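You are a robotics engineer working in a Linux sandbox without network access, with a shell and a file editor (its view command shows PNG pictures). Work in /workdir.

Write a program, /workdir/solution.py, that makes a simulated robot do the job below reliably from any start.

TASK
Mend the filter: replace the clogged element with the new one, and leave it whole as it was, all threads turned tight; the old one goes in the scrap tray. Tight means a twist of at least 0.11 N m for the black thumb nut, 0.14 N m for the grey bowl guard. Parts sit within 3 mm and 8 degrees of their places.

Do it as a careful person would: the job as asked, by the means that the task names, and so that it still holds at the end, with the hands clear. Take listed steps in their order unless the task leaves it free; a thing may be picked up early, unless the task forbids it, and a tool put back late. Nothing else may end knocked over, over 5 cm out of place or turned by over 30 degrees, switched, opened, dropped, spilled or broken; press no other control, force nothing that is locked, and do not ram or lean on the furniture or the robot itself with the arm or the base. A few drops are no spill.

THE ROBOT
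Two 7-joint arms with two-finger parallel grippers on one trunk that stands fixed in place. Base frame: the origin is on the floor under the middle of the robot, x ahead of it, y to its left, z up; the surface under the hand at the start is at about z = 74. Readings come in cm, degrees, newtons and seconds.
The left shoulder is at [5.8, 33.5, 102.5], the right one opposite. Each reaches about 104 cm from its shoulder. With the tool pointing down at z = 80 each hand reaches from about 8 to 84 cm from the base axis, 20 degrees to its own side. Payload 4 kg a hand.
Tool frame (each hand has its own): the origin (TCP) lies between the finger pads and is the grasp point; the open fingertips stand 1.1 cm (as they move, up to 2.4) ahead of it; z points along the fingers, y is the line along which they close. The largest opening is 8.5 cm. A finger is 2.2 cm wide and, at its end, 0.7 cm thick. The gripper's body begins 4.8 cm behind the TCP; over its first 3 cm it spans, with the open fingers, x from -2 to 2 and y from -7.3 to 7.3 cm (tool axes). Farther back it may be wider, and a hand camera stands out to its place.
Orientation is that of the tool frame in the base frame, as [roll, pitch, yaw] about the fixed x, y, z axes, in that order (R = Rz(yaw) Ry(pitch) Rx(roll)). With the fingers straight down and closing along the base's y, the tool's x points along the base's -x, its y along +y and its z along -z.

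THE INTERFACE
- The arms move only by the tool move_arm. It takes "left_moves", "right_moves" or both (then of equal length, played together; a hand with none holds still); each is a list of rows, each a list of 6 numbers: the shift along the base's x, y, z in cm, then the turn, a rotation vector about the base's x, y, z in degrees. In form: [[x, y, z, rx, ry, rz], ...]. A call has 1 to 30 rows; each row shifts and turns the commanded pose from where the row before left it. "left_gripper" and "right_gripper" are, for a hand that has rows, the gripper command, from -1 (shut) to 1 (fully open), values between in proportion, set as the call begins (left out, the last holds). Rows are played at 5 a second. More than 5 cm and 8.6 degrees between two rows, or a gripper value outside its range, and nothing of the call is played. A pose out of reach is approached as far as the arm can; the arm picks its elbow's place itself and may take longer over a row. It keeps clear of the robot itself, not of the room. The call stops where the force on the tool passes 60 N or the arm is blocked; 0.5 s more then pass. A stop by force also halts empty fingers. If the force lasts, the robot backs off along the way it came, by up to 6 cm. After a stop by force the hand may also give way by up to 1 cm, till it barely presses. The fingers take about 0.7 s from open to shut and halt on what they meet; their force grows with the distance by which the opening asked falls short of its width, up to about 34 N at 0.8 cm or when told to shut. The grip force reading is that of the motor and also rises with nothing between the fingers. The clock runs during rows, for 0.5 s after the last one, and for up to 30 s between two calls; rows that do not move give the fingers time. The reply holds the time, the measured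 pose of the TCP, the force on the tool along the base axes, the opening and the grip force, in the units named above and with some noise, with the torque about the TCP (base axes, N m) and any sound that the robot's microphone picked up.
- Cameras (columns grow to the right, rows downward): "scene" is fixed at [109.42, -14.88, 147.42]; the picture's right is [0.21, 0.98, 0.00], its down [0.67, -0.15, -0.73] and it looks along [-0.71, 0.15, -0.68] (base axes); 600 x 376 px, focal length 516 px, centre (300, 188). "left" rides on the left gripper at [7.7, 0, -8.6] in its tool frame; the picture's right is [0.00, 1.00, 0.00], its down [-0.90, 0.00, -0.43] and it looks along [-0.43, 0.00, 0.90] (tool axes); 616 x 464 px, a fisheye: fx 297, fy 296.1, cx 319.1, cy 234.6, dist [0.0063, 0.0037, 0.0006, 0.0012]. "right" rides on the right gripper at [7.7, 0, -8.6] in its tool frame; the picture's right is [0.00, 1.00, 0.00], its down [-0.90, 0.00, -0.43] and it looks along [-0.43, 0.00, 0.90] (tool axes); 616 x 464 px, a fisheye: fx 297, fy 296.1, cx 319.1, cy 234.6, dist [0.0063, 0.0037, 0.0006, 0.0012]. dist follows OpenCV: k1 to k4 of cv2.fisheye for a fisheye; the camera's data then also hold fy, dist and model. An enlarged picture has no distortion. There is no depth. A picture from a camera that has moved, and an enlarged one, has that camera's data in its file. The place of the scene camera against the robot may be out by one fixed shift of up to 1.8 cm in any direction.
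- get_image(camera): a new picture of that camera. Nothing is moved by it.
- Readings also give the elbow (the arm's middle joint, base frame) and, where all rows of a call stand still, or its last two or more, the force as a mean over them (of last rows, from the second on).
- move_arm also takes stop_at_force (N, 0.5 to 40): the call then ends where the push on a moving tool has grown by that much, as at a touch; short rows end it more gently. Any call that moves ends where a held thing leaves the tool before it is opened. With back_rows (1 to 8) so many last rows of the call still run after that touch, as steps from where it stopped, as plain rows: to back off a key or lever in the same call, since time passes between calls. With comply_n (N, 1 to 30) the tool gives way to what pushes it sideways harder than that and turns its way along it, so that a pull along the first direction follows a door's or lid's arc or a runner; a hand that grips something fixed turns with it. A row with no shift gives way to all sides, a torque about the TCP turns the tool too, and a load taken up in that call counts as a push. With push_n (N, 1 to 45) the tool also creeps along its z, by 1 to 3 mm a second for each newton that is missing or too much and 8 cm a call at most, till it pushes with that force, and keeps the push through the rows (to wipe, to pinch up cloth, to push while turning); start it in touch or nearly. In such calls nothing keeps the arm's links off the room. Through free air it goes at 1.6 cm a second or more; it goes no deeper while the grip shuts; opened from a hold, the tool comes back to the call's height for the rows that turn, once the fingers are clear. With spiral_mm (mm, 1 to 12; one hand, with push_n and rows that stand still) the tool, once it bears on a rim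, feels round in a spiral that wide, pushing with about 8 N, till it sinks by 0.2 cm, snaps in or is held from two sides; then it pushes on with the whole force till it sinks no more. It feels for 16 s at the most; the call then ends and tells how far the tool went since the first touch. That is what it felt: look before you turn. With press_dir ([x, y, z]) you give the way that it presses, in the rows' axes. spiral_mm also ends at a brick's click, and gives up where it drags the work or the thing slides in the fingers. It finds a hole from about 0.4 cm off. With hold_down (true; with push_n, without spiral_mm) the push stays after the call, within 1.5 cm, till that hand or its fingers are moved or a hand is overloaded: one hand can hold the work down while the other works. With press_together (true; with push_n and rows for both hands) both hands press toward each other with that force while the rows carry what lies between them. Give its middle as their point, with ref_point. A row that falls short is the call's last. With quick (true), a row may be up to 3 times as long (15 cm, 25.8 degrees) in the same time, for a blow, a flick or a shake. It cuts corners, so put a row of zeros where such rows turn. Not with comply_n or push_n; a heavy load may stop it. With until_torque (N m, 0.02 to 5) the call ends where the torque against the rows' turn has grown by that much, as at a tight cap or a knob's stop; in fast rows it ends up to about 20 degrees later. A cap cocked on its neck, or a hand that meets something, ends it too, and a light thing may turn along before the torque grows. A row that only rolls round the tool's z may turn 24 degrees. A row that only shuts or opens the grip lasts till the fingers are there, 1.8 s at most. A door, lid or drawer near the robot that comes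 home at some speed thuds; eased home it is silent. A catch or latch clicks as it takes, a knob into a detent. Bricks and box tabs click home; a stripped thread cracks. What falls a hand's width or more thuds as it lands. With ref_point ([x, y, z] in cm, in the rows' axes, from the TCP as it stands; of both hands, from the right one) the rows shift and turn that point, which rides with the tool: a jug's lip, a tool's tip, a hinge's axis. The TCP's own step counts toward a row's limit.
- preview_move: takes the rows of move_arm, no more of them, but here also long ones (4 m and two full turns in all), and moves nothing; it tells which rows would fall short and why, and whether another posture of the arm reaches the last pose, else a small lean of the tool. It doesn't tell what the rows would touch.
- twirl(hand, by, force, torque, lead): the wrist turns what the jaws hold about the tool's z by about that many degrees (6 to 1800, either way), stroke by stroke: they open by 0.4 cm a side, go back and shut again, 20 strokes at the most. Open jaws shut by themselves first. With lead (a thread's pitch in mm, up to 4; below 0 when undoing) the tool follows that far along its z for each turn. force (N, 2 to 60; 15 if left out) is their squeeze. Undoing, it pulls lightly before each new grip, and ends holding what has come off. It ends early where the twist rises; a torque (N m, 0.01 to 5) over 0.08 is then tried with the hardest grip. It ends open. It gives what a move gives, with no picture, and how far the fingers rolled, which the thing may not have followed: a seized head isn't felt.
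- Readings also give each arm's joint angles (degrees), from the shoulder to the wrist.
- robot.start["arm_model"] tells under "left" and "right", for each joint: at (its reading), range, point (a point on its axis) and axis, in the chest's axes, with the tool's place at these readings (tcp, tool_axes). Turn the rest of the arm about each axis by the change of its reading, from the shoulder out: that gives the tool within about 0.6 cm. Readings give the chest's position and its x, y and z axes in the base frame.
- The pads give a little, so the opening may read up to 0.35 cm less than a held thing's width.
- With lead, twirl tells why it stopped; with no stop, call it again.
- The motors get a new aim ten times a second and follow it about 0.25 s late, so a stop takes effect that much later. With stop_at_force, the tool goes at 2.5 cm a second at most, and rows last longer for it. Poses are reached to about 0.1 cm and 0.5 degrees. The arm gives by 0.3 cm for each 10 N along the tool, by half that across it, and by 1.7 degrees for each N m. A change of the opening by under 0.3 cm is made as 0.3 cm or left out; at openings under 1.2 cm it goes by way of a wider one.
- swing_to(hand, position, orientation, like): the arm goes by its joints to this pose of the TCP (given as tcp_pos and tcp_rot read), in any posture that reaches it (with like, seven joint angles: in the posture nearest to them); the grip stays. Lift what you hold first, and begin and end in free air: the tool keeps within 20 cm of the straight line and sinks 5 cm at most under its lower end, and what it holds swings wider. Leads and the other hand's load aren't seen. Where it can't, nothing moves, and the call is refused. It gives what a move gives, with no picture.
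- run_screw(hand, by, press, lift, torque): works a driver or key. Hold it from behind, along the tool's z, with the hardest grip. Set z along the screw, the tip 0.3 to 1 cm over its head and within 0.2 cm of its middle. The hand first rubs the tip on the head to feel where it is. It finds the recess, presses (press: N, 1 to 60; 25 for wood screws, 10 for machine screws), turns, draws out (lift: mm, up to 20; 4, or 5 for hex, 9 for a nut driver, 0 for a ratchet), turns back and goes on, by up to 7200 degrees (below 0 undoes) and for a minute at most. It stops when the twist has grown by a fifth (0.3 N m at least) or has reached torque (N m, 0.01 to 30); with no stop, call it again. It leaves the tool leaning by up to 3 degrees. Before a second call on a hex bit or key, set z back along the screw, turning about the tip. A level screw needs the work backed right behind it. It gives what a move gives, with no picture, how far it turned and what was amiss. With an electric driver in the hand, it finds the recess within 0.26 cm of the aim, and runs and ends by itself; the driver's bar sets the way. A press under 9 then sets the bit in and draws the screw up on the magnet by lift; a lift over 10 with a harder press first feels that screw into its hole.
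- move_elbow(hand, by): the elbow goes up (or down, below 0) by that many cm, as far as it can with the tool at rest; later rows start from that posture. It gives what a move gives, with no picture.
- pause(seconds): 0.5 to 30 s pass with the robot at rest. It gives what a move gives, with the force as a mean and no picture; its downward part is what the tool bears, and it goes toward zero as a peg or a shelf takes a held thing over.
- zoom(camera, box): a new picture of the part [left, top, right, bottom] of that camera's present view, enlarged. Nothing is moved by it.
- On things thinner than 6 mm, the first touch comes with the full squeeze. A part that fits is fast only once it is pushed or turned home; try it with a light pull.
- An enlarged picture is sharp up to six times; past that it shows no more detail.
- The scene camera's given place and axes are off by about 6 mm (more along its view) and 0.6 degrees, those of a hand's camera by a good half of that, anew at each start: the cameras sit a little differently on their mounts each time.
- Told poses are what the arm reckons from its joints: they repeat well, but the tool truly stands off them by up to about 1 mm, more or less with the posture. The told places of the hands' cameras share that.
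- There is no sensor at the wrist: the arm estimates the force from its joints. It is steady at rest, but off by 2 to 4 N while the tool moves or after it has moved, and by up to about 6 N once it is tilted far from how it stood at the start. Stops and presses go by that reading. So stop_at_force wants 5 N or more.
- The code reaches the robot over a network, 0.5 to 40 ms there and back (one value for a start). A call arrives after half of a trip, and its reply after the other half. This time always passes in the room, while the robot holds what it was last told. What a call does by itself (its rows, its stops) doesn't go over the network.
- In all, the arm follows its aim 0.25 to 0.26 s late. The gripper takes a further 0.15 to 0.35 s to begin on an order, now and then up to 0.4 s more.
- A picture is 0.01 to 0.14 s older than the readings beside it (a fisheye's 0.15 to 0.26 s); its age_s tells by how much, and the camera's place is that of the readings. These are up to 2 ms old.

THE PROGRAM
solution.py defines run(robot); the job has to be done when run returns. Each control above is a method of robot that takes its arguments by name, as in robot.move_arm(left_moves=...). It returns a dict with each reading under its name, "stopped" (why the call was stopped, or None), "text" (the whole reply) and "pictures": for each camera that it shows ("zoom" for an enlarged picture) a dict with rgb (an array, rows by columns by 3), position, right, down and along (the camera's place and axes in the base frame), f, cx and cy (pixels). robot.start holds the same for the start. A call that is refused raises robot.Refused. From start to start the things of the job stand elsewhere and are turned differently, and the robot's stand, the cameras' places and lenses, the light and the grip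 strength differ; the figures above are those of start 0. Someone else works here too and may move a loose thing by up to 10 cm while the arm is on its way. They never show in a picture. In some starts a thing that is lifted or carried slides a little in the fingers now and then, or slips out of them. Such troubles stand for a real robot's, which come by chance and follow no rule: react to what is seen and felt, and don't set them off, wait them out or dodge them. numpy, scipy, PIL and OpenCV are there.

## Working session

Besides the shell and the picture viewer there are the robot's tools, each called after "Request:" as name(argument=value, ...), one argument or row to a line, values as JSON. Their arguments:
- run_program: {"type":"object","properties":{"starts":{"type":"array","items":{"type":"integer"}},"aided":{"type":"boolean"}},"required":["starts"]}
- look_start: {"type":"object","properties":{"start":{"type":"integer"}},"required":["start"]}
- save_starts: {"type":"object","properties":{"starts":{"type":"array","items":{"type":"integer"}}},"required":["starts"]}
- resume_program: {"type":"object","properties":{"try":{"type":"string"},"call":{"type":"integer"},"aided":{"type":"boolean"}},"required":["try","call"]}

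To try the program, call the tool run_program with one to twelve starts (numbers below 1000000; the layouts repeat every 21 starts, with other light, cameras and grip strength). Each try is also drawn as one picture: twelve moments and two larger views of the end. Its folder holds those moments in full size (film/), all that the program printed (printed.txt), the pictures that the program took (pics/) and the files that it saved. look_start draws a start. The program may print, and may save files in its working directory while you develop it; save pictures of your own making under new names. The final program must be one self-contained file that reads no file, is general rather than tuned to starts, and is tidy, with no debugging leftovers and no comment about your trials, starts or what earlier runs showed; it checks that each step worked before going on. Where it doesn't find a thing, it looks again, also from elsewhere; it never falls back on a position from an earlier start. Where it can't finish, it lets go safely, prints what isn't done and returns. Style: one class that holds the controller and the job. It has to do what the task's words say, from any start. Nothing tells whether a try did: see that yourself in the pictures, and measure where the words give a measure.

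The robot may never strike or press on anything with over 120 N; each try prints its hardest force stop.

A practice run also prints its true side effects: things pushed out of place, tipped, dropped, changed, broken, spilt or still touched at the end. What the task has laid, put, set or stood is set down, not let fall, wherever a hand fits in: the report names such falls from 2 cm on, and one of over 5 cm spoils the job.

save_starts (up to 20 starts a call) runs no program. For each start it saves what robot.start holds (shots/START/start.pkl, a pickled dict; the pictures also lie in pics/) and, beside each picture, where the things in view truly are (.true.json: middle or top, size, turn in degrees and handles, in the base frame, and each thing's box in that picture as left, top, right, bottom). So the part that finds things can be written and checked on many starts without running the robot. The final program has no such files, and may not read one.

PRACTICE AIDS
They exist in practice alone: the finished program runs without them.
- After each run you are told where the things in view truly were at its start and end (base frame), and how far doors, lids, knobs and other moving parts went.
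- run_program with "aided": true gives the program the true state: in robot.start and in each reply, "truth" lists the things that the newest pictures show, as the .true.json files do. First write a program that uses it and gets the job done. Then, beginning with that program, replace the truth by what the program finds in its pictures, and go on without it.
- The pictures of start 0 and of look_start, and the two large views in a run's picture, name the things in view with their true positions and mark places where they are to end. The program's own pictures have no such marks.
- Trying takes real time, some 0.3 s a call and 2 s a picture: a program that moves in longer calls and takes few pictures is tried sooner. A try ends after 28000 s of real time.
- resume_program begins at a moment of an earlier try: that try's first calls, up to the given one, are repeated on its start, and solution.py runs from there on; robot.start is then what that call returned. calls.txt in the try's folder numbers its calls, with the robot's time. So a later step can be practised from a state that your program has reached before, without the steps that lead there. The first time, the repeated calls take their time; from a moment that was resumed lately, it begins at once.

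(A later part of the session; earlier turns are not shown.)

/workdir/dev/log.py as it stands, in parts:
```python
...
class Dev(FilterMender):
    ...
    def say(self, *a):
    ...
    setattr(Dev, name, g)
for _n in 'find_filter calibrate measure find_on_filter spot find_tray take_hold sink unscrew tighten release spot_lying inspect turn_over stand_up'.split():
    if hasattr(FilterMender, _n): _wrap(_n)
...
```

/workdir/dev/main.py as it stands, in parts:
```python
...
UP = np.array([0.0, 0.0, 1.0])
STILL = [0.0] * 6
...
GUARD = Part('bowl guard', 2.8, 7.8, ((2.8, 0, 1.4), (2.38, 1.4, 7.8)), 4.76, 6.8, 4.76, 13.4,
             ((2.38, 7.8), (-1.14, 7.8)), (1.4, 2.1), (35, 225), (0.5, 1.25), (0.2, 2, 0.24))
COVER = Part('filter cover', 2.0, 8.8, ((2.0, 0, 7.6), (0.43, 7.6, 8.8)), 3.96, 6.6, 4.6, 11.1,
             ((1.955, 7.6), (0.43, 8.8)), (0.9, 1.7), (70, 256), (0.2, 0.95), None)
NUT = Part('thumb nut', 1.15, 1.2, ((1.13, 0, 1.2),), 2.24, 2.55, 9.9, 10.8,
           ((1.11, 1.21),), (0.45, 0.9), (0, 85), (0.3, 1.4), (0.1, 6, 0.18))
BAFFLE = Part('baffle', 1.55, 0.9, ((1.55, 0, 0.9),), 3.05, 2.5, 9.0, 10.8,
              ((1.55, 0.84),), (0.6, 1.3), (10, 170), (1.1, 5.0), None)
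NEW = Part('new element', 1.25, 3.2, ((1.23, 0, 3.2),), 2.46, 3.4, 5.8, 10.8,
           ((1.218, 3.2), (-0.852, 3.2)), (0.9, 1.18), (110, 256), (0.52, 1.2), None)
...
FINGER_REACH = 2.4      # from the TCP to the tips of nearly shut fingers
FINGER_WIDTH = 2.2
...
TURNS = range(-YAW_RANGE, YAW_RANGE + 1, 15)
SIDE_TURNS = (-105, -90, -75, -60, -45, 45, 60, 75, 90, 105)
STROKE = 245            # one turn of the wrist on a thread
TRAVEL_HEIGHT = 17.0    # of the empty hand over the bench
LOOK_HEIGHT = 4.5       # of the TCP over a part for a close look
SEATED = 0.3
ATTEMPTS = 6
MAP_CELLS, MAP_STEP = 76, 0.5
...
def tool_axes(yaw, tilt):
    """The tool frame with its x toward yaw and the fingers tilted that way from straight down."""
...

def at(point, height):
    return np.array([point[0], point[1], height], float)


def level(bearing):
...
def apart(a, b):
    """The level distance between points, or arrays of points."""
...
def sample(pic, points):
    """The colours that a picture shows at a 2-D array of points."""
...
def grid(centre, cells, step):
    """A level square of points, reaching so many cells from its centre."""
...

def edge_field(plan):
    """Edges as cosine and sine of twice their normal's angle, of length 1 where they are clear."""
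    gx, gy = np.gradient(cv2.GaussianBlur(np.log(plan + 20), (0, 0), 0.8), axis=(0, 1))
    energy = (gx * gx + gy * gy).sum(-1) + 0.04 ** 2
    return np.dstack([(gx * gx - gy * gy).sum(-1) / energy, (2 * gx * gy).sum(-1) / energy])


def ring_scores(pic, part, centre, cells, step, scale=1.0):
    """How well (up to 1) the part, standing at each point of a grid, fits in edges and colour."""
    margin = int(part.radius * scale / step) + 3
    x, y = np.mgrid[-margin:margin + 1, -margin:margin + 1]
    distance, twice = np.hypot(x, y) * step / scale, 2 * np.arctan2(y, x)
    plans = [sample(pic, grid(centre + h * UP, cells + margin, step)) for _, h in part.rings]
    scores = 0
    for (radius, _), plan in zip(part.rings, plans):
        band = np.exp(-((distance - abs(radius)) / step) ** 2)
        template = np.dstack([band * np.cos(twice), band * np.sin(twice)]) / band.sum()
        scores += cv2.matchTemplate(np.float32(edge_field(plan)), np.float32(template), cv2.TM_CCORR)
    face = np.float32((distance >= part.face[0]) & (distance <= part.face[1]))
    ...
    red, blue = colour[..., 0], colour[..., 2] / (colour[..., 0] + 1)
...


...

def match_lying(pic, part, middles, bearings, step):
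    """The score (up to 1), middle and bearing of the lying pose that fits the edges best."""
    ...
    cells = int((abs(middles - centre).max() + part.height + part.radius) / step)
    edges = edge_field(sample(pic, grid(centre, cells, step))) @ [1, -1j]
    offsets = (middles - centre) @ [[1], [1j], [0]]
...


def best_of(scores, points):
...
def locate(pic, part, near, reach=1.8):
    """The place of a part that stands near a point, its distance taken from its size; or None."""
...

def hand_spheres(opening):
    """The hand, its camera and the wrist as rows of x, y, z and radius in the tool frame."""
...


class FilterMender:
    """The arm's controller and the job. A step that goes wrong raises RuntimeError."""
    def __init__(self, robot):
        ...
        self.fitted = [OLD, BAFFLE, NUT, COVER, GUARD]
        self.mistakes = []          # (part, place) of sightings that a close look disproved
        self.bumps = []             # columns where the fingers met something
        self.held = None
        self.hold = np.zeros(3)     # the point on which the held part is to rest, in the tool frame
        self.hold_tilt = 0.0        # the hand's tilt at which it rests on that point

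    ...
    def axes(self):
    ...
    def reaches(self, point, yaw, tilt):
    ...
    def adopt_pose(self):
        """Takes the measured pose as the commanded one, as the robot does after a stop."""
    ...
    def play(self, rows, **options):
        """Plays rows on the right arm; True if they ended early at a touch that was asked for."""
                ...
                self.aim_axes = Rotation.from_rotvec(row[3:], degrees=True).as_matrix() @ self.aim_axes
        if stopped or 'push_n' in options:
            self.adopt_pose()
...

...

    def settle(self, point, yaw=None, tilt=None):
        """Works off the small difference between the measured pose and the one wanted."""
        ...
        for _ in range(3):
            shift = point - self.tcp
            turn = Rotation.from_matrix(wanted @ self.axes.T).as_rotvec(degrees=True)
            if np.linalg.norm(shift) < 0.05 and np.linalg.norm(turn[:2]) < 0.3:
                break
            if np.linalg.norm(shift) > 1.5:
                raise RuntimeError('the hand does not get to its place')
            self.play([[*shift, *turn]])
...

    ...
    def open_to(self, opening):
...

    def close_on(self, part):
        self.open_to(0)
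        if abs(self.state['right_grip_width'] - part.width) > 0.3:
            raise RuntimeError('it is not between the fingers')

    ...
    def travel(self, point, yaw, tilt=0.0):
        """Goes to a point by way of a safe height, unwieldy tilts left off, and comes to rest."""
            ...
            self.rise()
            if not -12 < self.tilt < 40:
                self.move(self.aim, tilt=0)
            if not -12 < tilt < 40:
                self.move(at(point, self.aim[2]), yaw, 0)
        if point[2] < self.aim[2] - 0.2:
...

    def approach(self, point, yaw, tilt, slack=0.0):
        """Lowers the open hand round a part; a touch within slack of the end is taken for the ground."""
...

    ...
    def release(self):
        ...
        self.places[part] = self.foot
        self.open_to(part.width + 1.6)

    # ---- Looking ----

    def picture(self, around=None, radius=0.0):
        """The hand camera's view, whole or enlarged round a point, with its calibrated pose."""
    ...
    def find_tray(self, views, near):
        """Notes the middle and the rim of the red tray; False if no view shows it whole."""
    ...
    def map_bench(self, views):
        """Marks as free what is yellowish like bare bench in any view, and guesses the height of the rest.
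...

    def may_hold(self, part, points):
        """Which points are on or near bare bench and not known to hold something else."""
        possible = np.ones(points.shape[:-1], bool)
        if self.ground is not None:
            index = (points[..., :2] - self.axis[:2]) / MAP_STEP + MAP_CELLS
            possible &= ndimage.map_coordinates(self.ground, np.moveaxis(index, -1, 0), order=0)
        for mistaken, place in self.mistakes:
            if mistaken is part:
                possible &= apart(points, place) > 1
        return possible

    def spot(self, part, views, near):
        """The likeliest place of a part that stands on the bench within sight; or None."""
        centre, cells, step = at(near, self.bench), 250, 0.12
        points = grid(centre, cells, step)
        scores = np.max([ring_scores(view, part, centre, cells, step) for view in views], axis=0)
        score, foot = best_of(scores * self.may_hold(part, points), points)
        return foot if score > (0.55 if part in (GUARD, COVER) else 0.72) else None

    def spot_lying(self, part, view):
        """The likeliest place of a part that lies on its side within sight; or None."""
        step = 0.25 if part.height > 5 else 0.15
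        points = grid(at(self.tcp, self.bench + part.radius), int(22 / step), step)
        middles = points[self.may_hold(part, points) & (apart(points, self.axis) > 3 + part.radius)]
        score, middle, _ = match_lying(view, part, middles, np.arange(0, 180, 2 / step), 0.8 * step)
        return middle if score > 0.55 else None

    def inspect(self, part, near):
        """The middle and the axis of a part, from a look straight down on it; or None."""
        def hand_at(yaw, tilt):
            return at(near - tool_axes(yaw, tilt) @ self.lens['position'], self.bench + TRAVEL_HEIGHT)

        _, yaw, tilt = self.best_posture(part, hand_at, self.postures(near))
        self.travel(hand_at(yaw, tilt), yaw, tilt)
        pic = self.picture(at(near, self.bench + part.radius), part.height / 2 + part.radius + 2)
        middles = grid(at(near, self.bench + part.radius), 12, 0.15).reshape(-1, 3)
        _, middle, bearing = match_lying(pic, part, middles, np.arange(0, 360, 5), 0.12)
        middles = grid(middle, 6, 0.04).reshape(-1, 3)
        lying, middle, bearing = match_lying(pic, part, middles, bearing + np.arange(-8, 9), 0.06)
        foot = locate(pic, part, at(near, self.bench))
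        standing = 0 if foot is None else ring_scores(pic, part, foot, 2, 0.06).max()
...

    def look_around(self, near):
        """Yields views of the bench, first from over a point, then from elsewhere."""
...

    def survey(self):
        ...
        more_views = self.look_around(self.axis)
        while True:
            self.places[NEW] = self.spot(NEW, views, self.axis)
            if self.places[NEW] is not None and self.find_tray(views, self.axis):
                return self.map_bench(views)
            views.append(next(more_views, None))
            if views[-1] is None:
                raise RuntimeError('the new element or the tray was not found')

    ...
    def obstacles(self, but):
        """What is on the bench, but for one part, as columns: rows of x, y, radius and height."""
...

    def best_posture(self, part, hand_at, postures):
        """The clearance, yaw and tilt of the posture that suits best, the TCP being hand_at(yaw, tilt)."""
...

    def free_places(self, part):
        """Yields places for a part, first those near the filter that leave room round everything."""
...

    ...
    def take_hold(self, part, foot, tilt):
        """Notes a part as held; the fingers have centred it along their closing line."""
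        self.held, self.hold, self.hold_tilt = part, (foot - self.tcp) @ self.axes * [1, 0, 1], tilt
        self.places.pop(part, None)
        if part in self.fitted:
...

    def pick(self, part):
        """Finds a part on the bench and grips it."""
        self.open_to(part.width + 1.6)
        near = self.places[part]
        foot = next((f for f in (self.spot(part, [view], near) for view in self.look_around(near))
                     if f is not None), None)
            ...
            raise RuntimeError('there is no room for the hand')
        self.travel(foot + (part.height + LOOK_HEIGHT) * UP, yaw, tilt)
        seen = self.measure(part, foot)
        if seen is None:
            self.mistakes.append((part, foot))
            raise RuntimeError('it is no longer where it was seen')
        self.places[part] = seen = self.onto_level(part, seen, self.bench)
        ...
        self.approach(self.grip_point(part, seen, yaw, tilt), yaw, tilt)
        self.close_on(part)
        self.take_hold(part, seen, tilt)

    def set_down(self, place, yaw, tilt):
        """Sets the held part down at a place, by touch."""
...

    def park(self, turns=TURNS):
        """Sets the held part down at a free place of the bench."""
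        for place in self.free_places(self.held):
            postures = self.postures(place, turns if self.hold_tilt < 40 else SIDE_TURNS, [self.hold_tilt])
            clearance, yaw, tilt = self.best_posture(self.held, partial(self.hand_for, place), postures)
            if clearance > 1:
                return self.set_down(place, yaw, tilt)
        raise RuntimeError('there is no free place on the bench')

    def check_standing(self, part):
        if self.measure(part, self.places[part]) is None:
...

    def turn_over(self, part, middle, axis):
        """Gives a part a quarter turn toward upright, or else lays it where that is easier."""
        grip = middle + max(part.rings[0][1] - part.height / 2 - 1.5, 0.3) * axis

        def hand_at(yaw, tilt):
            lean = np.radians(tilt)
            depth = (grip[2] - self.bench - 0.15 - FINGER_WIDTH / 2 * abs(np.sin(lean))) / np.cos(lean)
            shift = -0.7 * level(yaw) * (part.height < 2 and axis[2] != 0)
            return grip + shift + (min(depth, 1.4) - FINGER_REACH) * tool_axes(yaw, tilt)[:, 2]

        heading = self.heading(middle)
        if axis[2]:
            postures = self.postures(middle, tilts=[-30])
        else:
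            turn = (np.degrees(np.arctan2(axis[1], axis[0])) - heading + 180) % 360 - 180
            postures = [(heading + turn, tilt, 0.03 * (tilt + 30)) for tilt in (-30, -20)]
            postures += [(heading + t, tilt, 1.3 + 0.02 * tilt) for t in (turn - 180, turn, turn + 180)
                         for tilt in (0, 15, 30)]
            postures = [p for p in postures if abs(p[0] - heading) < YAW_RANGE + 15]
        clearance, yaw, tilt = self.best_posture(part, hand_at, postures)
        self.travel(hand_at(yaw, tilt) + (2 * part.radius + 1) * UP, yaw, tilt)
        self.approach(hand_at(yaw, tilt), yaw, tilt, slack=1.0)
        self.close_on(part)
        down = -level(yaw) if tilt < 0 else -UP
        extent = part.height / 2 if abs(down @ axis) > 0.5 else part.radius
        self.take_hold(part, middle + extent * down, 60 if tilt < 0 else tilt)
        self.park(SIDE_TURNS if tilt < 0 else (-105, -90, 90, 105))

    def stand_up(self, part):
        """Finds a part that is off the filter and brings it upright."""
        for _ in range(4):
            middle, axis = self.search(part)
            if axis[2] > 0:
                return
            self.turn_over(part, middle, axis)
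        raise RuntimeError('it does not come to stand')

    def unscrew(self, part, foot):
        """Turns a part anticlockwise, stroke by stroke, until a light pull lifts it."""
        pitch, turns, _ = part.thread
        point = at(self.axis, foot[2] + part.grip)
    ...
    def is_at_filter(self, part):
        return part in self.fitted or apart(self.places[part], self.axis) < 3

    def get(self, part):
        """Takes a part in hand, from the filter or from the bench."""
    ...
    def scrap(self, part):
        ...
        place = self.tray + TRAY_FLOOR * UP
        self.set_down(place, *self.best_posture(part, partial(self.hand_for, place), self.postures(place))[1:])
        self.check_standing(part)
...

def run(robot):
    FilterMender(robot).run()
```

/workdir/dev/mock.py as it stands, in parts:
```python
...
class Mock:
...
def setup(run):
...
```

```bash
cd /workdir; cp dev/main.py dev/main_020.py; python3 - <<'EOF'
s=open('dev/main.py').read()
def rep(a,b,n=1):
    global s
    assert s.count(a)==n,(s.count(a),a)
    s=s.replace(a,b)
def between(a,b,new):
    global s
    i=s.index(a); j=s.index(b,i)
    s=s[:i]+new+s[j:]

rep("SIDE_TURNS = (-105, -90, -75, -60, -45, 45, 60, 75, 90, 105)\n","SIDE_TURNS = (45, 60, 75, 90, 105, 120)     # those at which the hand can lie nearly level\n")
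rep("ATTEMPTS = 6","ATTEMPTS = 8")
rep('''def edge_field(plan):''','''def edge_field(plan, noise):''')
rep("+ 0.04 ** 2","+ noise ** 2")
rep("np.float32(edge_field(plan))","np.float32(edge_field(plan, 0.04))")
rep("def match_lying(pic, part, middles, bearings, step):","def match_lying(pic, part, middles, bearings, step, noise=0.04):")
rep("edge_field(sample(pic, grid(centre, cells, step))) @","edge_field(sample(pic, grid(centre, cells, step)), noise) @")
rep('''def hand_spheres(opening):''','''def turn_between(before, after):
    return Rotation.from_matrix(after @ before.T).as_rotvec(degrees=True)


def hand_spheres(opening):''')
rep('''        self.held = None
        self.hold = np''','''        self.held = None
        self.girth = 0.0            # of the held part between the fingers
        self.hold = np''')
between("        if stopped or 'push_n' in options:","    def settle(",'''        short = (np.linalg.norm(self.aim - self.tcp) > 1.5
                 or np.linalg.norm(turn_between(self.axes, self.aim_axes)) > 5)
        if stopped or short or 'push_n' in options:
            self.adopt_pose()
        if self.held and (self.state['right_grip_width'] < self.girth - 0.5 or 'left the tool' in (stopped or '')):
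            self.places[self.held], self.held = at(self.foot, self.bench), None
            raise RuntimeError('it slipped out of the fingers')
        if 'push_n' not in options and (stopped and 'stop_at_force' not in options or short and not stopped):
            raise RuntimeError(stopped or 'the hand does not get to its place')
        return bool(stopped)

    def move(self, point, yaw=None, tilt=None, step=3.0, rest=0, **options):
        """Takes the TCP along a straight line, the hand turning evenly on the way."""
        start = np.array([self.yaw, self.tilt])
        end = np.array([self.yaw if yaw is None else yaw, self.tilt if tilt is None else tilt])
        shift, askew = point - self.aim, turn_between(tool_axes(*start), self.aim_axes)
        count = int(max(np.linalg.norm(shift) / step, (abs(end - start).sum() + np.linalg.norm(askew)) / 7.5)) + 1
        frames = [Rotation.from_rotvec(askew * (1 - share), degrees=True).as_matrix()
                  @ tool_axes(*start + share * (end - start)) for share in np.linspace(0, 1, count + 1)]
        rows = [[*shift / count, *turn_between(*pair)] for pair in zip(frames, frames[1:])]
        self.yaw, self.tilt = end
        return self.play(rows + [STILL] * rest, **options)

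''')
rep('''            shift = point - self.tcp
            turn = Rotation.from_matrix(wanted @ self.axes.T).as_rotvec(degrees=True)
''','''            shift, turn = point - self.tcp, turn_between(self.axes, wanted)
''')
rep("if np.linalg.norm(shift) > 1.5:\n                raise","if np.linalg.norm(shift) > 1.5 or np.linalg.norm(turn) > 8:\n                raise")
rep('''    def close_on(self, part):
        self.open_to(0)
        if abs(self.state['right_grip_width'] - part.width) > 0.3:''','''    def close_on(self, width):
        self.open_to(0)
        if abs(self.state['right_grip_width'] - width) > 0.3:''')
s=s.replace("self.close_on(part)","self.close_on(part.width)")
rep('''            if not -12 < self.tilt < 40:
                self.move(self.aim, tilt=0)
            if not -12 < tilt < 40:
''','''            if is_unwieldy(self.tilt):
                self.move(self.aim, tilt=0)
            if is_unwieldy(tilt):
''')
rep('''def at(point, height):''','''def is_unwieldy(tilt):
    return not -12 < tilt < 45


def at(point, height):''')
rep('''    def approach(self, point''','''    def can_travel(self, point, yaw, tilt):
        """Asks the robot whether its joints allow the way to a pose."""
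        height, lean = max(self.aim[2], point[2], self.bench + TRAVEL_HEIGHT), 0 if is_unwieldy(tilt) else tilt
        rows = [[0, 0, height - self.aim[2], 0, 0, 0],
                [*at(point - self.aim, 0) / 2, *(lean - self.tilt) * self.aim_axes[:, 1]],
                [*at(point - self.aim, 0) / 2, 0, 0, yaw - self.yaw],
                [0, 0, 0, *(tilt - lean) * tool_axes(yaw, 0)[:, 1]],
                [0, 0, point[2] - height, 0, 0, 0]]
        return 'fall short' not in self.robot.preview_move(right_moves=np.array(rows).tolist())['text']

    def approach(self, point''')
rep("        self.open_to(part.width + 1.6)\n\n    # ---- Looking","        self.open_to(self.girth + 1.6)\n\n    # ---- Looking")

between("    def may_hold(","    def look_around(",'''    def may_hold(self, part, points):
        """Which points are on or near bare bench and not known to hold something else."""
        possible = apart(points, self.axis) > 3 + 0.7 * part.radius
        if self.ground is not None:
            index = (points[..., :2] - self.axis[:2]) / MAP_STEP + MAP_CELLS
            possible &= ndimage.map_coordinates(self.ground, np.moveaxis(index, -1, 0), order=0)
        for other, place in self.places.items():
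            if other is not part:
                possible &= apart(points, place) > other.radius + 0.3
        return possible

    def promising(self, part, points):
        """Which points may hold a part and were not looked at in vain."""
        possible = self.may_hold(part, points)
        for place in self.mistakes:
            possible &= apart(points, place) > max(part.radius, 1.5)
        return possible

    def spot(self, part, views, near):
        """The likeliest place of a part that stands on the bench within sight; or None."""
        centre, cells, step = at(near, self.bench), 250, 0.12
        points = grid(centre, cells, step)
        scores = np.max([ring_scores(view, part, centre, cells, step) for view in views], axis=0)
        score, foot = best_of(scores * self.promising(part, points), points)
        return foot if score > (0.55 if part in (GUARD, COVER) else 0.72) else None

    def spot_lying(self, part, view):
        """The likeliest place of a part that lies on its side within sight; or None."""
        step = 0.25 if part.height > 5 else 0.15
        points = grid(at(self.tcp, self.bench + part.radius), int(22 / step), step)
        orange = sample(view, points) @ [0, 1, -1]
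        local = ndimage.uniform_filter(orange, int(1.2 * min(part.radius, part.height / 2) / step))
        middles = points[self.promising(part, points) & (local < 0.7 * np.percentile(orange, 85))]
        if not len(middles):
            return None
        bearings = np.arange(0, 180 * len(part.body), 2 / step)
        score, middle, _ = match_lying(view, part, middles, bearings, 0.15, noise=0.02)
        return middle if score > (0.5 if part.height > 5 else 0.7) else None

    def inspect(self, part, near):
        """The middle and the axis of a part, from a look straight down on it; or None."""
        def hand_at(yaw, tilt):
            return at(near - tool_axes(yaw, tilt) @ self.lens['position'], self.bench + TRAVEL_HEIGHT)

        yaw, tilt = self.best_posture(part, hand_at, self.postures(near))
        self.travel(hand_at(yaw, tilt), yaw, tilt)
        pic = self.picture(at(near, self.bench + part.radius), part.height / 2 + part.radius + 2.5)
        middles = grid(at(near, self.bench + part.radius), 20 if part.height > 5 else 13, 0.15).reshape(-1, 3)
        _, middle, bearing = match_lying(pic, part, middles, np.arange(0, 360, 5), 0.12)
        middles = grid(middle, 6, 0.04).reshape(-1, 3)
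        lying, middle, bearing = match_lying(pic, part, middles, bearing + np.arange(-8, 9), 0.06)
        foot, standing = locate(pic, part, at(near, self.bench)), 0
        if foot is not None and -0.8 < foot[2] - self.bench < 1.8:
            standing = ring_scores(pic, part, foot, 2, 0.06).max()
        self.scores = lying, standing
        pose = (middle, level(bearing)) if lying > standing else (foot + part.height / 2 * UP, UP)
        return pose if max(lying, standing) > 0.68 and self.may_hold(part, pose[0][None])[0] else None

    def guesses(self, part):
        """Yields places where a part may be: first where it was last, then what the views suggest."""
        near = self.places[part]
        if self.may_hold(part, near[None])[0]:
            yield near
        for view in self.look_around(near):
            for spot in [partial(self.spot, part, [view], near), partial(self.spot_lying, part, view)] * 2:
                guess = spot()
                if guess is not None:
                    yield guess
                    self.mistakes.append(guess)

    def search(self, part):
        """Finds a part that may have fallen or been moved; gives its middle and its axis."""
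        self.mistakes = []
        self.open_to(part.width + 1.6)
        for guess in self.guesses(part):
            pose = self.inspect(part, guess) if apart(guess, self.shoulder) < 92 else None
            if pose is not None and apart(pose[0], guess) > 1.3:
                pose = self.inspect(part, pose[0])
            if pose is not None:
                self.places[part] = at(pose[0], self.bench)
                return pose
        raise RuntimeError('it was not found')

''')
rep("self.mistakes = []          # (part, place) of sightings that a close look disproved","self.mistakes = []          # sightings that a close look disproved")
rep('''        while True:
            self.places[NEW] = self.spot(NEW, views, self.axis)
            if self.places[NEW] is not None and self.find_tray(views, self.axis):
                return self.map_bench(views)
''','''        while True:
            foot = self.spot(NEW, views, self.axis)
            if foot is not None and self.find_tray(views, self.axis):
                self.places[NEW] = foot
                return self.map_bench(views)
''')
between("    def best_posture(","    def free_places(",'''    def suitable_postures(self, part, hand_at, postures, room):
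        """Yields yaws and tilts, the best first, that leave so much room, the TCP being hand_at(yaw, tilt)."""
        columns = self.obstacles(but=part)
        spheres = hand_spheres(part.width + 1.6)
        rated = []
        for yaw, tilt, cost in postures:
            point = hand_at(yaw, tilt)
            centres = point + spheres[:, :3] @ tool_axes(yaw, tilt).T
            near = columns[apart(columns, centres[-3]) < 25]
            beside = np.maximum(apart(centres[:, None], near) - near[:, 2], 0)
            above = np.maximum(centres[:, None, 2] - self.bench - near[:, 3], 0)
            clearance = (np.hypot(beside, above) - spheres[:, 3:]).min(initial=2)
            carried = at(point, self.bench + part.over + part.grip + 1.3)
            if clearance > room and self.reaches(point, yaw, tilt) and self.reaches(carried, yaw, tilt):
                rated.append((cost + 0.001 * abs(yaw - self.yaw) - clearance, yaw, tilt))
        for _, yaw, tilt in sorted(rated)[:12]:
            if self.can_travel(hand_at(yaw, tilt), yaw, tilt):
                yield yaw, tilt

    def best_posture(self, part, hand_at, postures):
        for posture in self.suitable_postures(part, hand_at, postures, -1.0):
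            return posture
        raise RuntimeError('the hand cannot get at it')

''')
rep('''        self.held, self.hold, self.hold_tilt = part, (foot - self.tcp) @ self.axes * [1, 0, 1], tilt
''','''        self.held, self.girth = part, self.state['right_grip_width']
        self.hold, self.hold_tilt = (foot - self.tcp) @ self.axes * [1, 0, 1], tilt
''')
between("    def pick(self, part):","        self.travel(foot + (part.height + LOOK_HEIGHT) * UP, yaw, tilt)",'''    def pick(self, part):
        """Finds a part on the bench and grips it upright."""
        foot = self.stand_up(part)
        yaw, tilt = self.best_posture(part, partial(self.grip_point, part, foot), self.postures(foot))
''')
rep('''        if seen is None:
            self.mistakes.append((part, foot))
''','''        if seen is None or abs(seen[2] - foot[2]) > 1:
''')
between("    def park(self","    def check_standing",'''    def park(self, turns=TURNS):
        """Sets the held part down at a free place of the bench."""
        for place in self.free_places(self.held):
            postures = self.postures(place, SIDE_TURNS if self.hold_tilt > 45 else turns, [self.hold_tilt])
            for posture in self.suitable_postures(self.held, partial(self.hand_for, place), postures, 1.0):
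                return self.set_down(place, *posture)
        raise RuntimeError('there is no free place on the bench')

''')
between("    def turn_over(","    def unscrew(",'''    def turn_over(self, part, middle, axis):
        """Stands a lying part on its foot, or else lays it where that is easier."""
        grip = middle + max(part.rings[0][1] - part.height / 2 - 1.5, 0) * axis

        def hand_at(yaw, tilt):
            lean = np.radians(tilt)
            depth = (grip[2] - self.bench - 0.15 - FINGER_WIDTH / 2 * abs(np.sin(lean))) / np.cos(lean)
            upward = 0.4 * level(yaw) * (tilt < 0 and part.height < 5)
            return grip + upward + (min(depth, 1.4) - FINGER_REACH) * tool_axes(yaw, tilt)[:, 2]

        heading, postures = self.heading(middle), []
        for quarter in range(0, 4, 2 if part.height > 5 else 1):
            turn = (np.degrees(np.arctan2(axis[1], axis[0])) + 90 * quarter - heading + 180) % 360 - 180
            if -105 < turn < 150 and (quarter == 0 or quarter == 2 and len(part.body) == 1):
                postures += [(heading + turn, tilt, 0.03 * (tilt + 30)) for tilt in (-30, -20)]
            if -135 < turn < 150:
                postures += [(heading + turn, tilt, 1.3 + 0.02 * tilt + 0.2 * (quarter % 2)) for tilt in (0, 14, 28, 42)]
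        yaw, tilt = self.best_posture(part, hand_at, postures)
        width = part.width if abs(level(yaw) @ axis) > 0.5 else part.height
        self.open_to(width + 1.6)
        self.travel(hand_at(yaw, tilt) + (2 * part.radius + 1) * UP, yaw, tilt)
        self.approach(hand_at(yaw, tilt), yaw, tilt, slack=1.0)
        self.close_on(width)
        if tilt < 0:
            self.take_hold(part, middle - part.height / 2 * level(yaw), 60)
        else:
            self.take_hold(part, middle - part.radius * UP, tilt)
            self.room[apart(self.cells, middle) < 4] = 0
        self.park((-90, -75, -60, 90, 105, 120) if width == part.width else TURNS)

    def stand_up(self, part):
        """Finds a part that is off the filter and sees to it that it stands; gives its place."""
        for _ in range(5):
            middle, axis = self.search(part)
            if axis[2]:
                return middle - part.height / 2 * UP
            self.turn_over(part, middle, axis)
        raise RuntimeError('it does not come to stand')

''')
rep("self.set_down(place, *self.best_posture(part, partial(self.hand_for, place), self.postures(place))[1:])","self.set_down(place, *self.best_posture(part, partial(self.hand_for, place), self.postures(place)))")
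open('dev/main.py','w').write(s)
EOF
git diff --no-index dev/main_020.py dev/main.py | grep -n "shift = -0.7\|grip = middle" ; grep -n "0.3) \* axis" dev/main_020.py; python3 -m pyflakes dev/main.py 2>&1 | head
```

```text
738:        grip = middle + max(part.rings[0][1] - part.height / 2 - 1.5, 0.3) * axis
python3.13: No module named pyflakesbash: git: command not found
```

```bash
cd /workdir; python3 - <<'EOF'
s=open('dev/main.py').read()
def rep(a,b,n=1):
    global s
    assert s.count(a)==n,(s.count(a),a)
    s=s.replace(a,b)
rep("def spot_lying(self, part, view):","def spot_lying(self, part, view, near):")
rep("points = grid(at(self.tcp, self.bench + part.radius), int(22 / step), step)","points = grid(at(near, self.bench + part.radius), int(22 / step), step)")
rep('''            for spot in [partial(self.spot, part, [view], near), partial(self.spot_lying, part, view)] * 2:
''','''            below = self.tcp
            for spot in [partial(self.spot, part, [view], below), partial(self.spot_lying, part, view, below)] * 2:
''')
rep("apart(self.places[part], self.axis) < 3\n","apart(self.places[part], self.axis) < 7\n")
open('dev/main.py','w').write(s)
s=open('dev/log.py').read()
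s=s.replace("'find_filter calibrate measure find_on_filter spot find_tray take_hold sink unscrew tighten release spot_lying inspect turn_over stand_up'","'find_filter calibrate measure find_on_filter spot find_tray take_hold sink unscrew tighten release spot_lying inspect turn_over best_posture'")
s=s.replace("def run(robot):\n    Dev(robot).run()",'''def _can(self, *a):
    r = FilterMender.can_travel(self, *a)
    if not r: self.say('   cannot', a[0], round(a[1] - self.heading(a[0])), a[2], self.robot.last['text'][28:130])
    return r
Dev.can_travel = _can
import builtins
def print(*a):
    builtins.print('%.0f' % ME[0].state['clock'], *a); ME[0].say('##', *a)
ME = []
def run(robot):
    ME.append(Dev(robot)); ME[0].run()''')
open('dev/log.py','w').write(s)
EOF
cat > dev/x3.py <<'EOF'
class X(Dev):
    due = None; count = 0
    def take_hold(self, *a):
        super().take_hold(*a)
        if not hasattr(self, 'rng'): self.rng = np.random.default_rng(int(abs(self.axis[0] * 1e4))); self.dropped = set()
        key = (a[0], self.stepname)
        self.due = None
        if key not in self.dropped and self.rng.random() < 0.6:
            self.due = self.state['clock'] + self.rng.uniform(1.0, 4.8)
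        self.dropped.add(key)
    def persist(self, step, part):
        self.stepname = step.__name__; self.say('=== STEP', step.__name__, part.name)
        return super().persist(step, part)
    def play(self, rows, **k):
        if self.held and self.due and not k and self.state['clock'] + 0.2 * len(rows) > self.due:
            n = max(0, int((self.due - self.state['clock']) / 0.2) - 2); self.due = None
            if n: super().play(rows[:n])
            part, self.held = self.held, None
            super().play(rows[n:n + 2], right_gripper=float(np.clip((self.girth + 0.8) / 4.25 - 1, -1, 1)))
            self.adopt_pose()
            self.places[part] = at(self.foot, self.bench)
            self.say('!!! DROP', part.name, self.foot - self.axis)
            super().play([STILL], right_gripper=-1)
            raise RuntimeError('dropped on purpose')
        return super().play(rows, **k)
def run(robot):
    ME.append(X(robot)); ME[0].run()
EOF
cat dev/main.py dev/log.py dev/x3.py > solution.py; python3 -c "import ast;ast.parse(open('solution.py').read())"; cat > dev/t13.py <<'EOF'
from mock import *
Mock.preview_move=lambda s,**k:{'text':'every row is in reach'}
m,P=setup('runs/020_start17')
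import main
m.fitted=[]
for p in (GUARD,COVER,NUT,BAFFLE): m.places[p]=next(m.free_places(p))
m.close_on=lambda p:None; out=[]
def sd(place,yaw,tilt): out.append('%s %d/%d'%(place[:2],yaw-m.heading(place),tilt)); m.places[m.held]=place; m.held=None
m.set_down=sd
for p in (GUARD,NUT,NEW):
  for b in (0,90,180,270):
    old=m.places[p]; t=time.time()
    try: m.turn_over(p,old+p.radius*UP,level(b))
    except RuntimeError as e: out.append(str(e)); m.held=None
    m.places[p]=old; print(p.name,b,out[-1],'%.1f'%(time.time()-t))
v=[p for p in P if p.get('model')=='fisheye'][-1]
for p in (GUARD,NUT):
    t=time.time(); print(m.spot(p,[v],v['tcp']),time.time()-t); t=time.time(); print(m.spot_lying(p,v,v['tcp']),time.time()-t)
m.picture=lambda *a:[p for p in P if p.get('model')!='fisheye'][-1]
t=time.time(); print(m.inspect(GUARD,np.array([52.7,-14.76,74])),m.scores,time.time()-t)
EOF
cd /workdir; python3 dev/t13.py
```

```text
bowl guard 0 [ 50.75 -18.4 ] -60/14 0.0
bowl guard 90 [ 50.75 -18.4 ] 75/60 0.0
bowl guard 180 [ 50.75 -18.4 ] -60/0 0.0
bowl guard 270 [ 50.75 -18.4 ] 90/0 0.0
thumb nut 0 [ 69.75 -34.9 ] 90/28 0.0
thumb nut 90 [ 69.75 -34.9 ] 75/60 0.0
thumb nut 180 [ 69.75 -34.9 ] -60/0 0.0
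thumb nut 270 [ 69.75 -34.9 ] 75/60 0.0
new element 0 [ 67.25 -37.9 ] -75/0 0.0
new element 90 [ 67.25 -37.9 ] -75/0 0.0
new element 180 [ 67.25 -37.9 ] -75/0 0.0
new element 270 [ 67.25 -37.9 ] -90/0 0.0
None 0.2441234588623047
[ 61.57 -11.92  76.84] 0.9364702701568604
[ 60.38 -26.58  74.04] 0.13009357452392578
[ 70.67 -19.77  75.19] 0.6516227722167969
None (np.float64(0.08523739554045939), 0) 0.3011658191680908
```

Request:
run_program(
  starts=[21,22,23,24,25,26,27,28,29,30],
  aided=true,
)

```text
start 21: the program ran to its end; ended at 745 s after 615 calls; force stops 0; side effects: filter clogged was dropped, not set down; picture: runs/022_start21/film.png
truly, at the start (base frame, cm): new element middle [56.9, -4.9, 75.6], turned 168.0 degrees; clear filter cover middle [57.0, 6.0, 83.0], turned 0.0 degrees; grey bowl guard middle [57.0, 6.0, 82.7], turned 0.0 degrees; clogged element middle [57.0, 6.0, 81.4], turned 0.0 degrees; scrap tray top [36.0, 9.0, 74.4], turned 0.0 degrees; leaflet middle [57.7, 28.2, 87.3], turned 3.0 degrees; scrap tray middle [36.0, 9.0, 75.4], turned 0.0 degrees
truly, at the end (base frame, cm): new element middle [57.1, 6.0, 81.4], turned 176.0 degrees; blue baffle middle [57.0, 6.0, 83.4], turned -14.0 degrees; clear filter cover middle [60.2, -13.1, 76.0], turned 111.0 degrees; black thumb nut middle [57.0, 6.0, 84.5], turned 30.0 degrees; grey bowl guard middle [46.0, -1.0, 77.9], turned -53.0 degrees; clogged element middle [36.0, 8.9, 76.0], turned -87.0 degrees; scrap tray top [36.0, 9.0, 74.4], turned 0.0 degrees; scrap tray middle [36.0, 9.0, 75.4], turned 0.0 degrees; leaflet middle [57.7, 28.2, 87.3], turned 3.0 degrees
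77 The bowl guard: dropped on purpose.
336 The baffle: dropped on purpose.
379 The clogged element: dropped on purpose.
457 The baffle: dropped on purpose.
637 The filter cover: dropped on purpose.
661 The filter cover: the hand cannot get at it.
674 The filter cover: the hand cannot get at it.
687 The filter cover: the hand cannot get at it.
699 The filter cover: the hand cannot get at it.
712 The filter cover: the hand cannot get at it.
726 The filter cover: the hand cannot get at it.
740 The filter cover: the hand cannot get at it.
744 Stopped: gave up on the filter cover. Not done: fit the filter cover, fit the bowl guard

start 22: the program ran to its end; ended at 776 s after 631 calls; force stops 0; side effects: filter baffle on the floor; picture: runs/022_start22/film.png
truly, at the start (base frame, cm): new element middle [76.7, -11.7, 75.6], turned 25.0 degrees; clear filter cover middle [62.2, -4.3, 83.0], turned -45.0 degrees; grey bowl guard middle [62.2, -4.3, 82.7], turned -45.0 degrees; clogged element middle [62.2, -4.3, 81.4], turned -45.0 degrees; scrap tray top [49.5, 12.7, 74.4], turned -45.0 degrees; scrap tray middle [49.5, 12.7, 75.4], turned -45.0 degrees; leaflet middle [75.0, 14.5, 87.3], turned -42.0 degrees
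truly, at the end (base frame, cm): new element middle [62.3, -4.2, 81.4], turned 25.0 degrees; clear filter cover middle [57.3, -16.3, 78.4], turned -41.0 degrees; black thumb nut middle [59.7, 6.2, 74.6], turned -26.0 degrees; grey bowl guard middle [49.2, -4.3, 77.9], turned 94.0 degrees; clogged element middle [49.2, 13.6, 76.0], turned -89.0 degrees; scrap tray top [49.3, 13.5, 74.4], turned -47.0 degrees; scrap tray middle [49.3, 13.5, 75.4], turned -47.0 degrees; leaflet middle [75.0, 14.5, 87.3], turned -42.0 degrees
105 The bowl guard: dropped on purpose.
206 The filter cover: dropped on purpose.
368 The baffle: dropped on purpose.
459 The baffle: dropped on purpose.
551 The baffle: it was not found.
568 The baffle: the hand cannot get at it.
656 The baffle: it was not found.
665 The baffle: the hand cannot get at it.
742 The baffle: it is not between the fingers.
757 The baffle: it is not between the fingers.
772 The baffle: it is not between the fingers.
775 Stopped: gave up on the baffle. Not done: fit the baffle, fit the thumb nut, fit the filter cover, fit the bowl guard

start 23: the program ran to its end; ended at 1063 s after 871 calls; force stops 0; side effects: filter baffle on the floor; picture: runs/022_start23/film.png
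truly, at the start (base frame, cm): new element middle [56.9, 3.4, 75.6], turned 85.0 degrees; clear filter cover middle [57.0, -4.0, 83.0], turned 0.0 degrees; grey bowl guard middle [57.0, -4.0, 82.7], turned 0.0 degrees; clogged element middle [57.0, -4.0, 81.4], turned 0.0 degrees; scrap tray top [36.0, -1.0, 74.4], turned 0.0 degrees; leaflet middle [50.5, 19.6, 87.3], turned 3.0 degrees; scrap tray middle [36.0, -1.0, 75.4], turned 0.0 degrees; black transformer middle [54.7, 50.1, 85.6], turned 90.0 degrees
truly, at the end (base frame, cm): new element middle [57.0, -4.0, 81.4], turned 90.0 degrees; clear filter cover middle [64.0, -15.1, 78.4], turned 19.0 degrees; black thumb nut middle [47.1, 1.0, 74.6], turned 37.0 degrees; grey bowl guard middle [51.9, -15.9, 77.9], turned 18.0 degrees; clogged element middle [35.8, -1.1, 76.0], turned -14.0 degrees; scrap tray top [36.0, -1.0, 74.4], turned 0.0 degrees; scrap tray middle [36.0, -1.0, 75.4], turned 0.0 degrees; leaflet middle [50.5, 19.6, 87.3], turned 3.0 degrees
92 The filter cover: dropped on purpose.
361 The new element: dropped on purpose.
385 The baffle: dropped on purpose.
488 The baffle: it was not found.
527 The baffle: the hand cannot get at it.
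633 The baffle: it was not found.
736 The baffle: it was not found.
847 The baffle: it was not found.
955 The baffle: it was not found.
1060 The baffle: it was not found.
1062 Stopped: gave up on the baffle. Not done: fit the baffle, fit the thumb nut, fit the filter cover, fit the bowl guard

start 24: the program ran to its end; ended at 1459 s after 1090 calls; force stops 0; side effects: filter guard on the floor; picture: runs/022_start24/film.png
truly, at the start (base frame, cm): new element middle [57.4, -10.5, 75.6], turned -70.0 degrees; clear filter cover middle [62.2, 2.8, 83.0], turned -45.0 degrees; grey bowl guard middle [62.2, 2.8, 82.7], turned -45.0 degrees; clogged element middle [62.2, 2.8, 81.4], turned -45.0 degrees; scrap tray top [49.5, 19.8, 74.4], turned -45.0 degrees; scrap tray middle [49.5, 19.8, 75.4], turned -45.0 degrees
truly, at the end (base frame, cm): new element middle [62.2, 2.8, 81.4], turned -36.0 degrees; blue baffle middle [62.2, 2.8, 83.4], turned -55.0 degrees; clear filter cover middle [62.2, 2.9, 83.0], turned 148.0 degrees; black thumb nut middle [62.2, 2.8, 84.5], turned 15.0 degrees; grey bowl guard middle [-23.2, 75.6, 2.6], turned 39.0 degrees; clogged element middle [49.5, 19.8, 76.0], turned 17.0 degrees; scrap tray top [49.5, 19.8, 74.4], turned -45.0 degrees; leaflet middle [79.8, 17.6, 87.3], turned -39.0 degrees; scrap tray middle [49.5, 19.8, 75.4], turned -45.0 degrees
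78 The bowl guard: dropped on purpose.
216 The filter cover: dropped on purpose.
384 The baffle: dropped on purpose.
466 The new element: dropped on purpose.
664 The filter cover: dropped on purpose.
717 The bowl guard: dropped on purpose.
821 The bowl guard: it was not found.
925 The bowl guard: it was not found.
1028 The bowl guard: it was not found.
1132 The bowl guard: it was not found.
1237 The bowl guard: it was not found.
1346 The bowl guard: it was not found.
1458 The bowl guard: it was not found.
1459 Stopped: gave up on the bowl guard. Not done: fit the bowl guard

start 25: the program ran to its end; ended at 573 s after 460 calls; force stops 0; side effects: none; picture: runs/022_start25/film.png
truly, at the start (base frame, cm): new element middle [64.2, -13.4, 75.6], turned -10.0 degrees; clear filter cover middle [58.7, -0.7, 83.0], turned -45.0 degrees; grey bowl guard middle [58.7, -0.7, 82.7], turned -45.0 degrees; clogged element middle [58.7, -0.7, 81.4], turned -45.0 degrees; scrap tray top [46.0, 16.3, 74.4], turned -45.0 degrees; scrap tray middle [46.0, 16.3, 75.4], turned -45.0 degrees; leaflet middle [72.9, 16.1, 87.3], turned -47.0 degrees
truly, at the end (base frame, cm): new element middle [58.6, -0.7, 81.4], turned 33.0 degrees; blue baffle middle [58.7, -0.8, 83.4], turned 145.0 degrees; clear filter cover middle [51.8, -11.8, 78.4], turned -45.0 degrees; black thumb nut middle [49.2, 1.0, 75.1], turned -132.0 degrees; grey bowl guard middle [45.7, -0.8, 77.9], turned -25.0 degrees; clogged element middle [45.8, 16.2, 76.0], turned -68.0 degrees; scrap tray top [45.9, 16.4, 74.4], turned -45.0 degrees; scrap tray middle [45.9, 16.4, 75.4], turned -45.0 degrees; leaflet middle [72.9, 16.1, 87.3], turned -47.0 degrees
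248 The baffle: dropped on purpose.
337 The baffle: dropped on purpose.
420 The thumb nut: dropped on purpose.
444 The thumb nut: it is not between the fingers.
463 The thumb nut: it is not between the fingers.
482 The thumb nut: it is not between the fingers.
505 The thumb nut: it is not between the fingers.
528 The thumb nut: it is not between the fingers.
550 The thumb nut: it is not between the fingers.
569 The thumb nut: it is not between the fingers.
572 Stopped: gave up on the thumb nut. Not done: fit the thumb nut, fit the filter cover, fit the bowl guard

start 26: the program ran to its end; ended at 467 s after 357 calls; force stops 0; side effects: none; picture: runs/022_start26/film.png
truly, at the start (base frame, cm): new element middle [65.5, -23.0, 75.6], turned -77.0 degrees; clear filter cover middle [65.8, -7.8, 83.0], turned -45.0 degrees; grey bowl guard middle [65.8, -7.8, 82.7], turned -45.0 degrees; clogged element middle [65.8, -7.8, 81.4], turned -45.0 degrees; scrap tray top [53.0, 9.2, 74.4], turned -45.0 degrees; scrap tray middle [53.0, 9.2, 75.4], turned -45.0 degrees
truly, at the end (base frame, cm): new element middle [65.5, -23.0, 75.6], turned -77.0 degrees; blue baffle middle [65.8, -7.8, 83.4], turned -45.0 degrees; clear filter cover middle [54.9, -18.9, 78.4], turned -42.0 degrees; black thumb nut middle [59.4, 3.6, 74.6], turned -30.0 degrees; grey bowl guard middle [52.8, -7.8, 77.9], turned -15.0 degrees; clogged element middle [65.8, -7.8, 81.4], turned -45.0 degrees; scrap tray top [53.0, 9.2, 74.4], turned -45.0 degrees; scrap tray middle [53.0, 9.2, 75.4], turned -45.0 degrees; leaflet middle [82.1, 9.6, 87.3], turned -42.0 degrees
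69 The bowl guard: it slipped out of the fingers.
239 The thumb nut: dropped on purpose.
265 The thumb nut: it is not between the fingers.
365 The thumb nut: it was not found.
388 The thumb nut: it is not between the fingers.
407 The thumb nut: it is not between the fingers.
426 The thumb nut: it is not between the fingers.
444 The thumb nut: it is not between the fingers.
463 The thumb nut: it is not between the fingers.
466 Stopped: gave up on the thumb nut. Not done: take off the thumb nut, take off the baffle, scrap the clogged element, fit the new element, fit the baffle, fit the thumb nut, fit the filter cover, fit the bowl guard

start 27: the program ran to its end; ended at 388 s after 327 calls; force stops 0; side effects: filter clogged was dropped, not set down; picture: runs/022_start27/film.png
truly, at the start (base frame, cm): new element middle [75.6, -6.5, 75.6], turned 138.0 degrees; blue baffle middle [62.2, -4.3, 83.4], turned -45.0 degrees; clear filter cover middle [62.2, -4.3, 83.0], turned -45.0 degrees; grey bowl guard middle [62.2, -4.3, 82.7], turned -45.0 degrees; clogged element middle [62.2, -4.3, 81.4], turned -45.0 degrees; scrap tray top [60.0, -17.3, 74.4], turned 63.0 degrees; scrap tray middle [60.0, -17.3, 75.4], turned 63.0 degrees
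truly, at the end (base frame, cm): new element middle [75.6, -6.5, 75.6], turned 138.0 degrees; blue baffle middle [45.8, 6.7, 74.4], turned -155.0 degrees; clear filter cover middle [57.3, 7.8, 78.4], turned -38.0 degrees; black thumb nut middle [71.3, -20.2, 74.6], turned -9.0 degrees; grey bowl guard middle [49.3, -4.3, 77.9], turned -25.0 degrees; clogged element middle [56.7, -19.5, 75.7], turned 168.0 degrees; scrap tray top [60.0, -17.4, 74.4], turned 63.0 degrees; scrap tray middle [60.0, -17.4, 75.4], turned 63.0 degrees; leaflet middle [79.8, 8.9, 87.3], turned -45.0 degrees
94 The filter cover: dropped on purpose.
243 The thumb nut: dropped on purpose.
275 The baffle: dropped on purpose.
322 The clogged element: dropped on purpose.
332 The clogged element: the hand cannot get at it.
341 The clogged element: the hand cannot get at it.
350 The clogged element: the hand cannot get at it.
359 The clogged element: the hand cannot get at it.
368 The clogged element: the hand cannot get at it.
377 The clogged element: the hand cannot get at it.
386 The clogged element: the hand cannot get at it.
387 Stopped: gave up on the clogged element. Not done: scrap the clogged element, fit the new element, fit the baffle, fit the thumb nut, fit the filter cover, fit the bowl guard

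start 28: the program ran to its end; ended at 1420 s after 1114 calls; force stops 0; side effects: filter guard on the floor; picture: runs/022_start28/film.png
truly, at the start (base frame, cm): new element middle [84.7, -9.5, 75.6], turned 119.0 degrees; clear filter cover middle [65.8, -0.7, 83.0], turned -45.0 degrees; grey bowl guard middle [65.8, -0.7, 82.7], turned -45.0 degrees; clogged element middle [65.8, -0.7, 81.4], turned -45.0 degrees; scrap tray top [53.0, 16.3, 74.4], turned -45.0 degrees; scrap tray middle [53.0, 16.3, 75.4], turned -45.0 degrees
truly, at the end (base frame, cm): new element middle [65.8, -0.7, 81.4], turned 126.0 degrees; blue baffle middle [65.8, -0.8, 83.4], turned 66.0 degrees; clear filter cover middle [65.8, -0.7, 83.0], turned 11.0 degrees; black thumb nut middle [65.8, -0.7, 84.5], turned 66.0 degrees; grey bowl guard middle [91.3, -57.5, 2.6], turned 95.0 degrees; clogged element middle [52.9, 16.1, 76.0], turned -46.0 degrees; scrap tray top [53.0, 16.3, 74.4], turned -45.0 degrees; leaflet middle [82.2, 13.5, 87.3], turned -46.0 degrees; scrap tray middle [53.0, 16.3, 75.4], turned -45.0 degrees
94 The filter cover: dropped on purpose.
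247 The thumb nut: dropped on purpose.
337 The new element: dropped on purpose.
361 The baffle: dropped on purpose.
576 The filter cover: dropped on purpose.
618 The bowl guard: dropped on purpose.
719 The bowl guard: it was not found.
834 The bowl guard: it was not found.
954 The bowl guard: it was not found.
1073 The bowl guard: it was not found.
1188 The bowl guard: it was not found.
1302 The bowl guard: it was not found.
1417 The bowl guard: it was not found.
1420 Stopped: gave up on the bowl guard. Not done: fit the bowl guard

start 29: the program ran to its end; ended at 7 s after 4 calls; force stops 0; side effects: none; picture: runs/022_start29/film.png
truly, at the start (base frame, cm): new element middle [76.0, -9.7, 75.6], turned -39.0 degrees; clear filter cover middle [65.8, -7.8, 83.0], turned -45.0 degrees; grey bowl guard middle [65.8, -7.8, 82.7], turned -45.0 degrees; clogged element middle [65.8, -7.8, 81.4], turned -45.0 degrees; scrap tray top [53.0, 9.2, 74.4], turned -45.0 degrees; scrap tray middle [53.0, 9.2, 75.4], turned -45.0 degrees
truly, at the end (base frame, cm): new element middle [76.0, -9.7, 75.6], turned -39.0 degrees; clear filter cover middle [65.8, -7.8, 83.0], turned -45.0 degrees; grey bowl guard middle [65.8, -7.8, 82.7], turned -45.0 degrees; clogged element middle [65.8, -7.8, 81.4], turned -45.0 degrees; scrap tray top [53.0, 9.2, 74.4], turned -45.0 degrees; scrap tray middle [53.0, 9.2, 75.4], turned -45.0 degrees; leaflet middle [80.6, 12.4, 87.3], turned -44.0 degrees
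7 Stopped: the hand does not get to its place. Not done: take off the bowl guard, take off the filter cover, take off the thumb nut, take off the baffle, scrap the clogged element, fit the new element, fit the baffle, fit the thumb nut, fit the filter cover, fit the bowl guard

start 30: the program ran to its end; ended at 829 s after 653 calls; force stops 0; side effects: filter guard on the floor; picture: runs/022_start30/film.png
truly, at the start (base frame, cm): new element middle [65.4, -7.2, 75.6], turned -145.0 degrees; clear filter cover middle [62.0, 1.0, 83.0], turned 0.0 degrees; grey bowl guard middle [62.0, 1.0, 82.7], turned 0.0 degrees; clogged element middle [62.0, 1.0, 81.4], turned 0.0 degrees; scrap tray top [41.0, 4.0, 74.4], turned 0.0 degrees; leaflet middle [59.1, 21.2, 87.3], turned 0.0 degrees; scrap tray middle [41.0, 4.0, 75.4], turned 0.0 degrees
truly, at the end (base frame, cm): new element middle [65.4, -7.2, 75.6], turned -145.0 degrees; blue baffle middle [62.0, 1.0, 83.4], turned 0.0 degrees; clear filter cover middle [62.0, 1.0, 83.0], turned 0.0 degrees; black thumb nut middle [62.0, 1.0, 84.5], turned 0.0 degrees; grey bowl guard middle [18.9, -12.2, 7.1], turned 41.0 degrees; clogged element middle [62.0, 1.0, 81.4], turned 0.0 degrees; scrap tray top [41.0, 4.0, 74.4], turned 0.0 degrees; scrap tray middle [41.0, 4.0, 75.4], turned 0.0 degrees; leaflet middle [59.1, 21.2, 87.3], turned 0.0 degrees
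74 The bowl guard: dropped on purpose.
185 The bowl guard: it was not found.
295 The bowl guard: it was not found.
402 The bowl guard: it was not found.
506 The bowl guard: it was not found.
616 The bowl guard: it was not found.
722 The bowl guard: it was not found.
827 The bowl guard: it was not found.
829 Stopped: gave up on the bowl guard. Not done: take off the bowl guard, take off the filter cover, take off the thumb nut, take off the baffle, scrap the clogged element, fit the new element, fit the baffle, fit the thumb nut, fit the filter cover, fit the bowl guard
```

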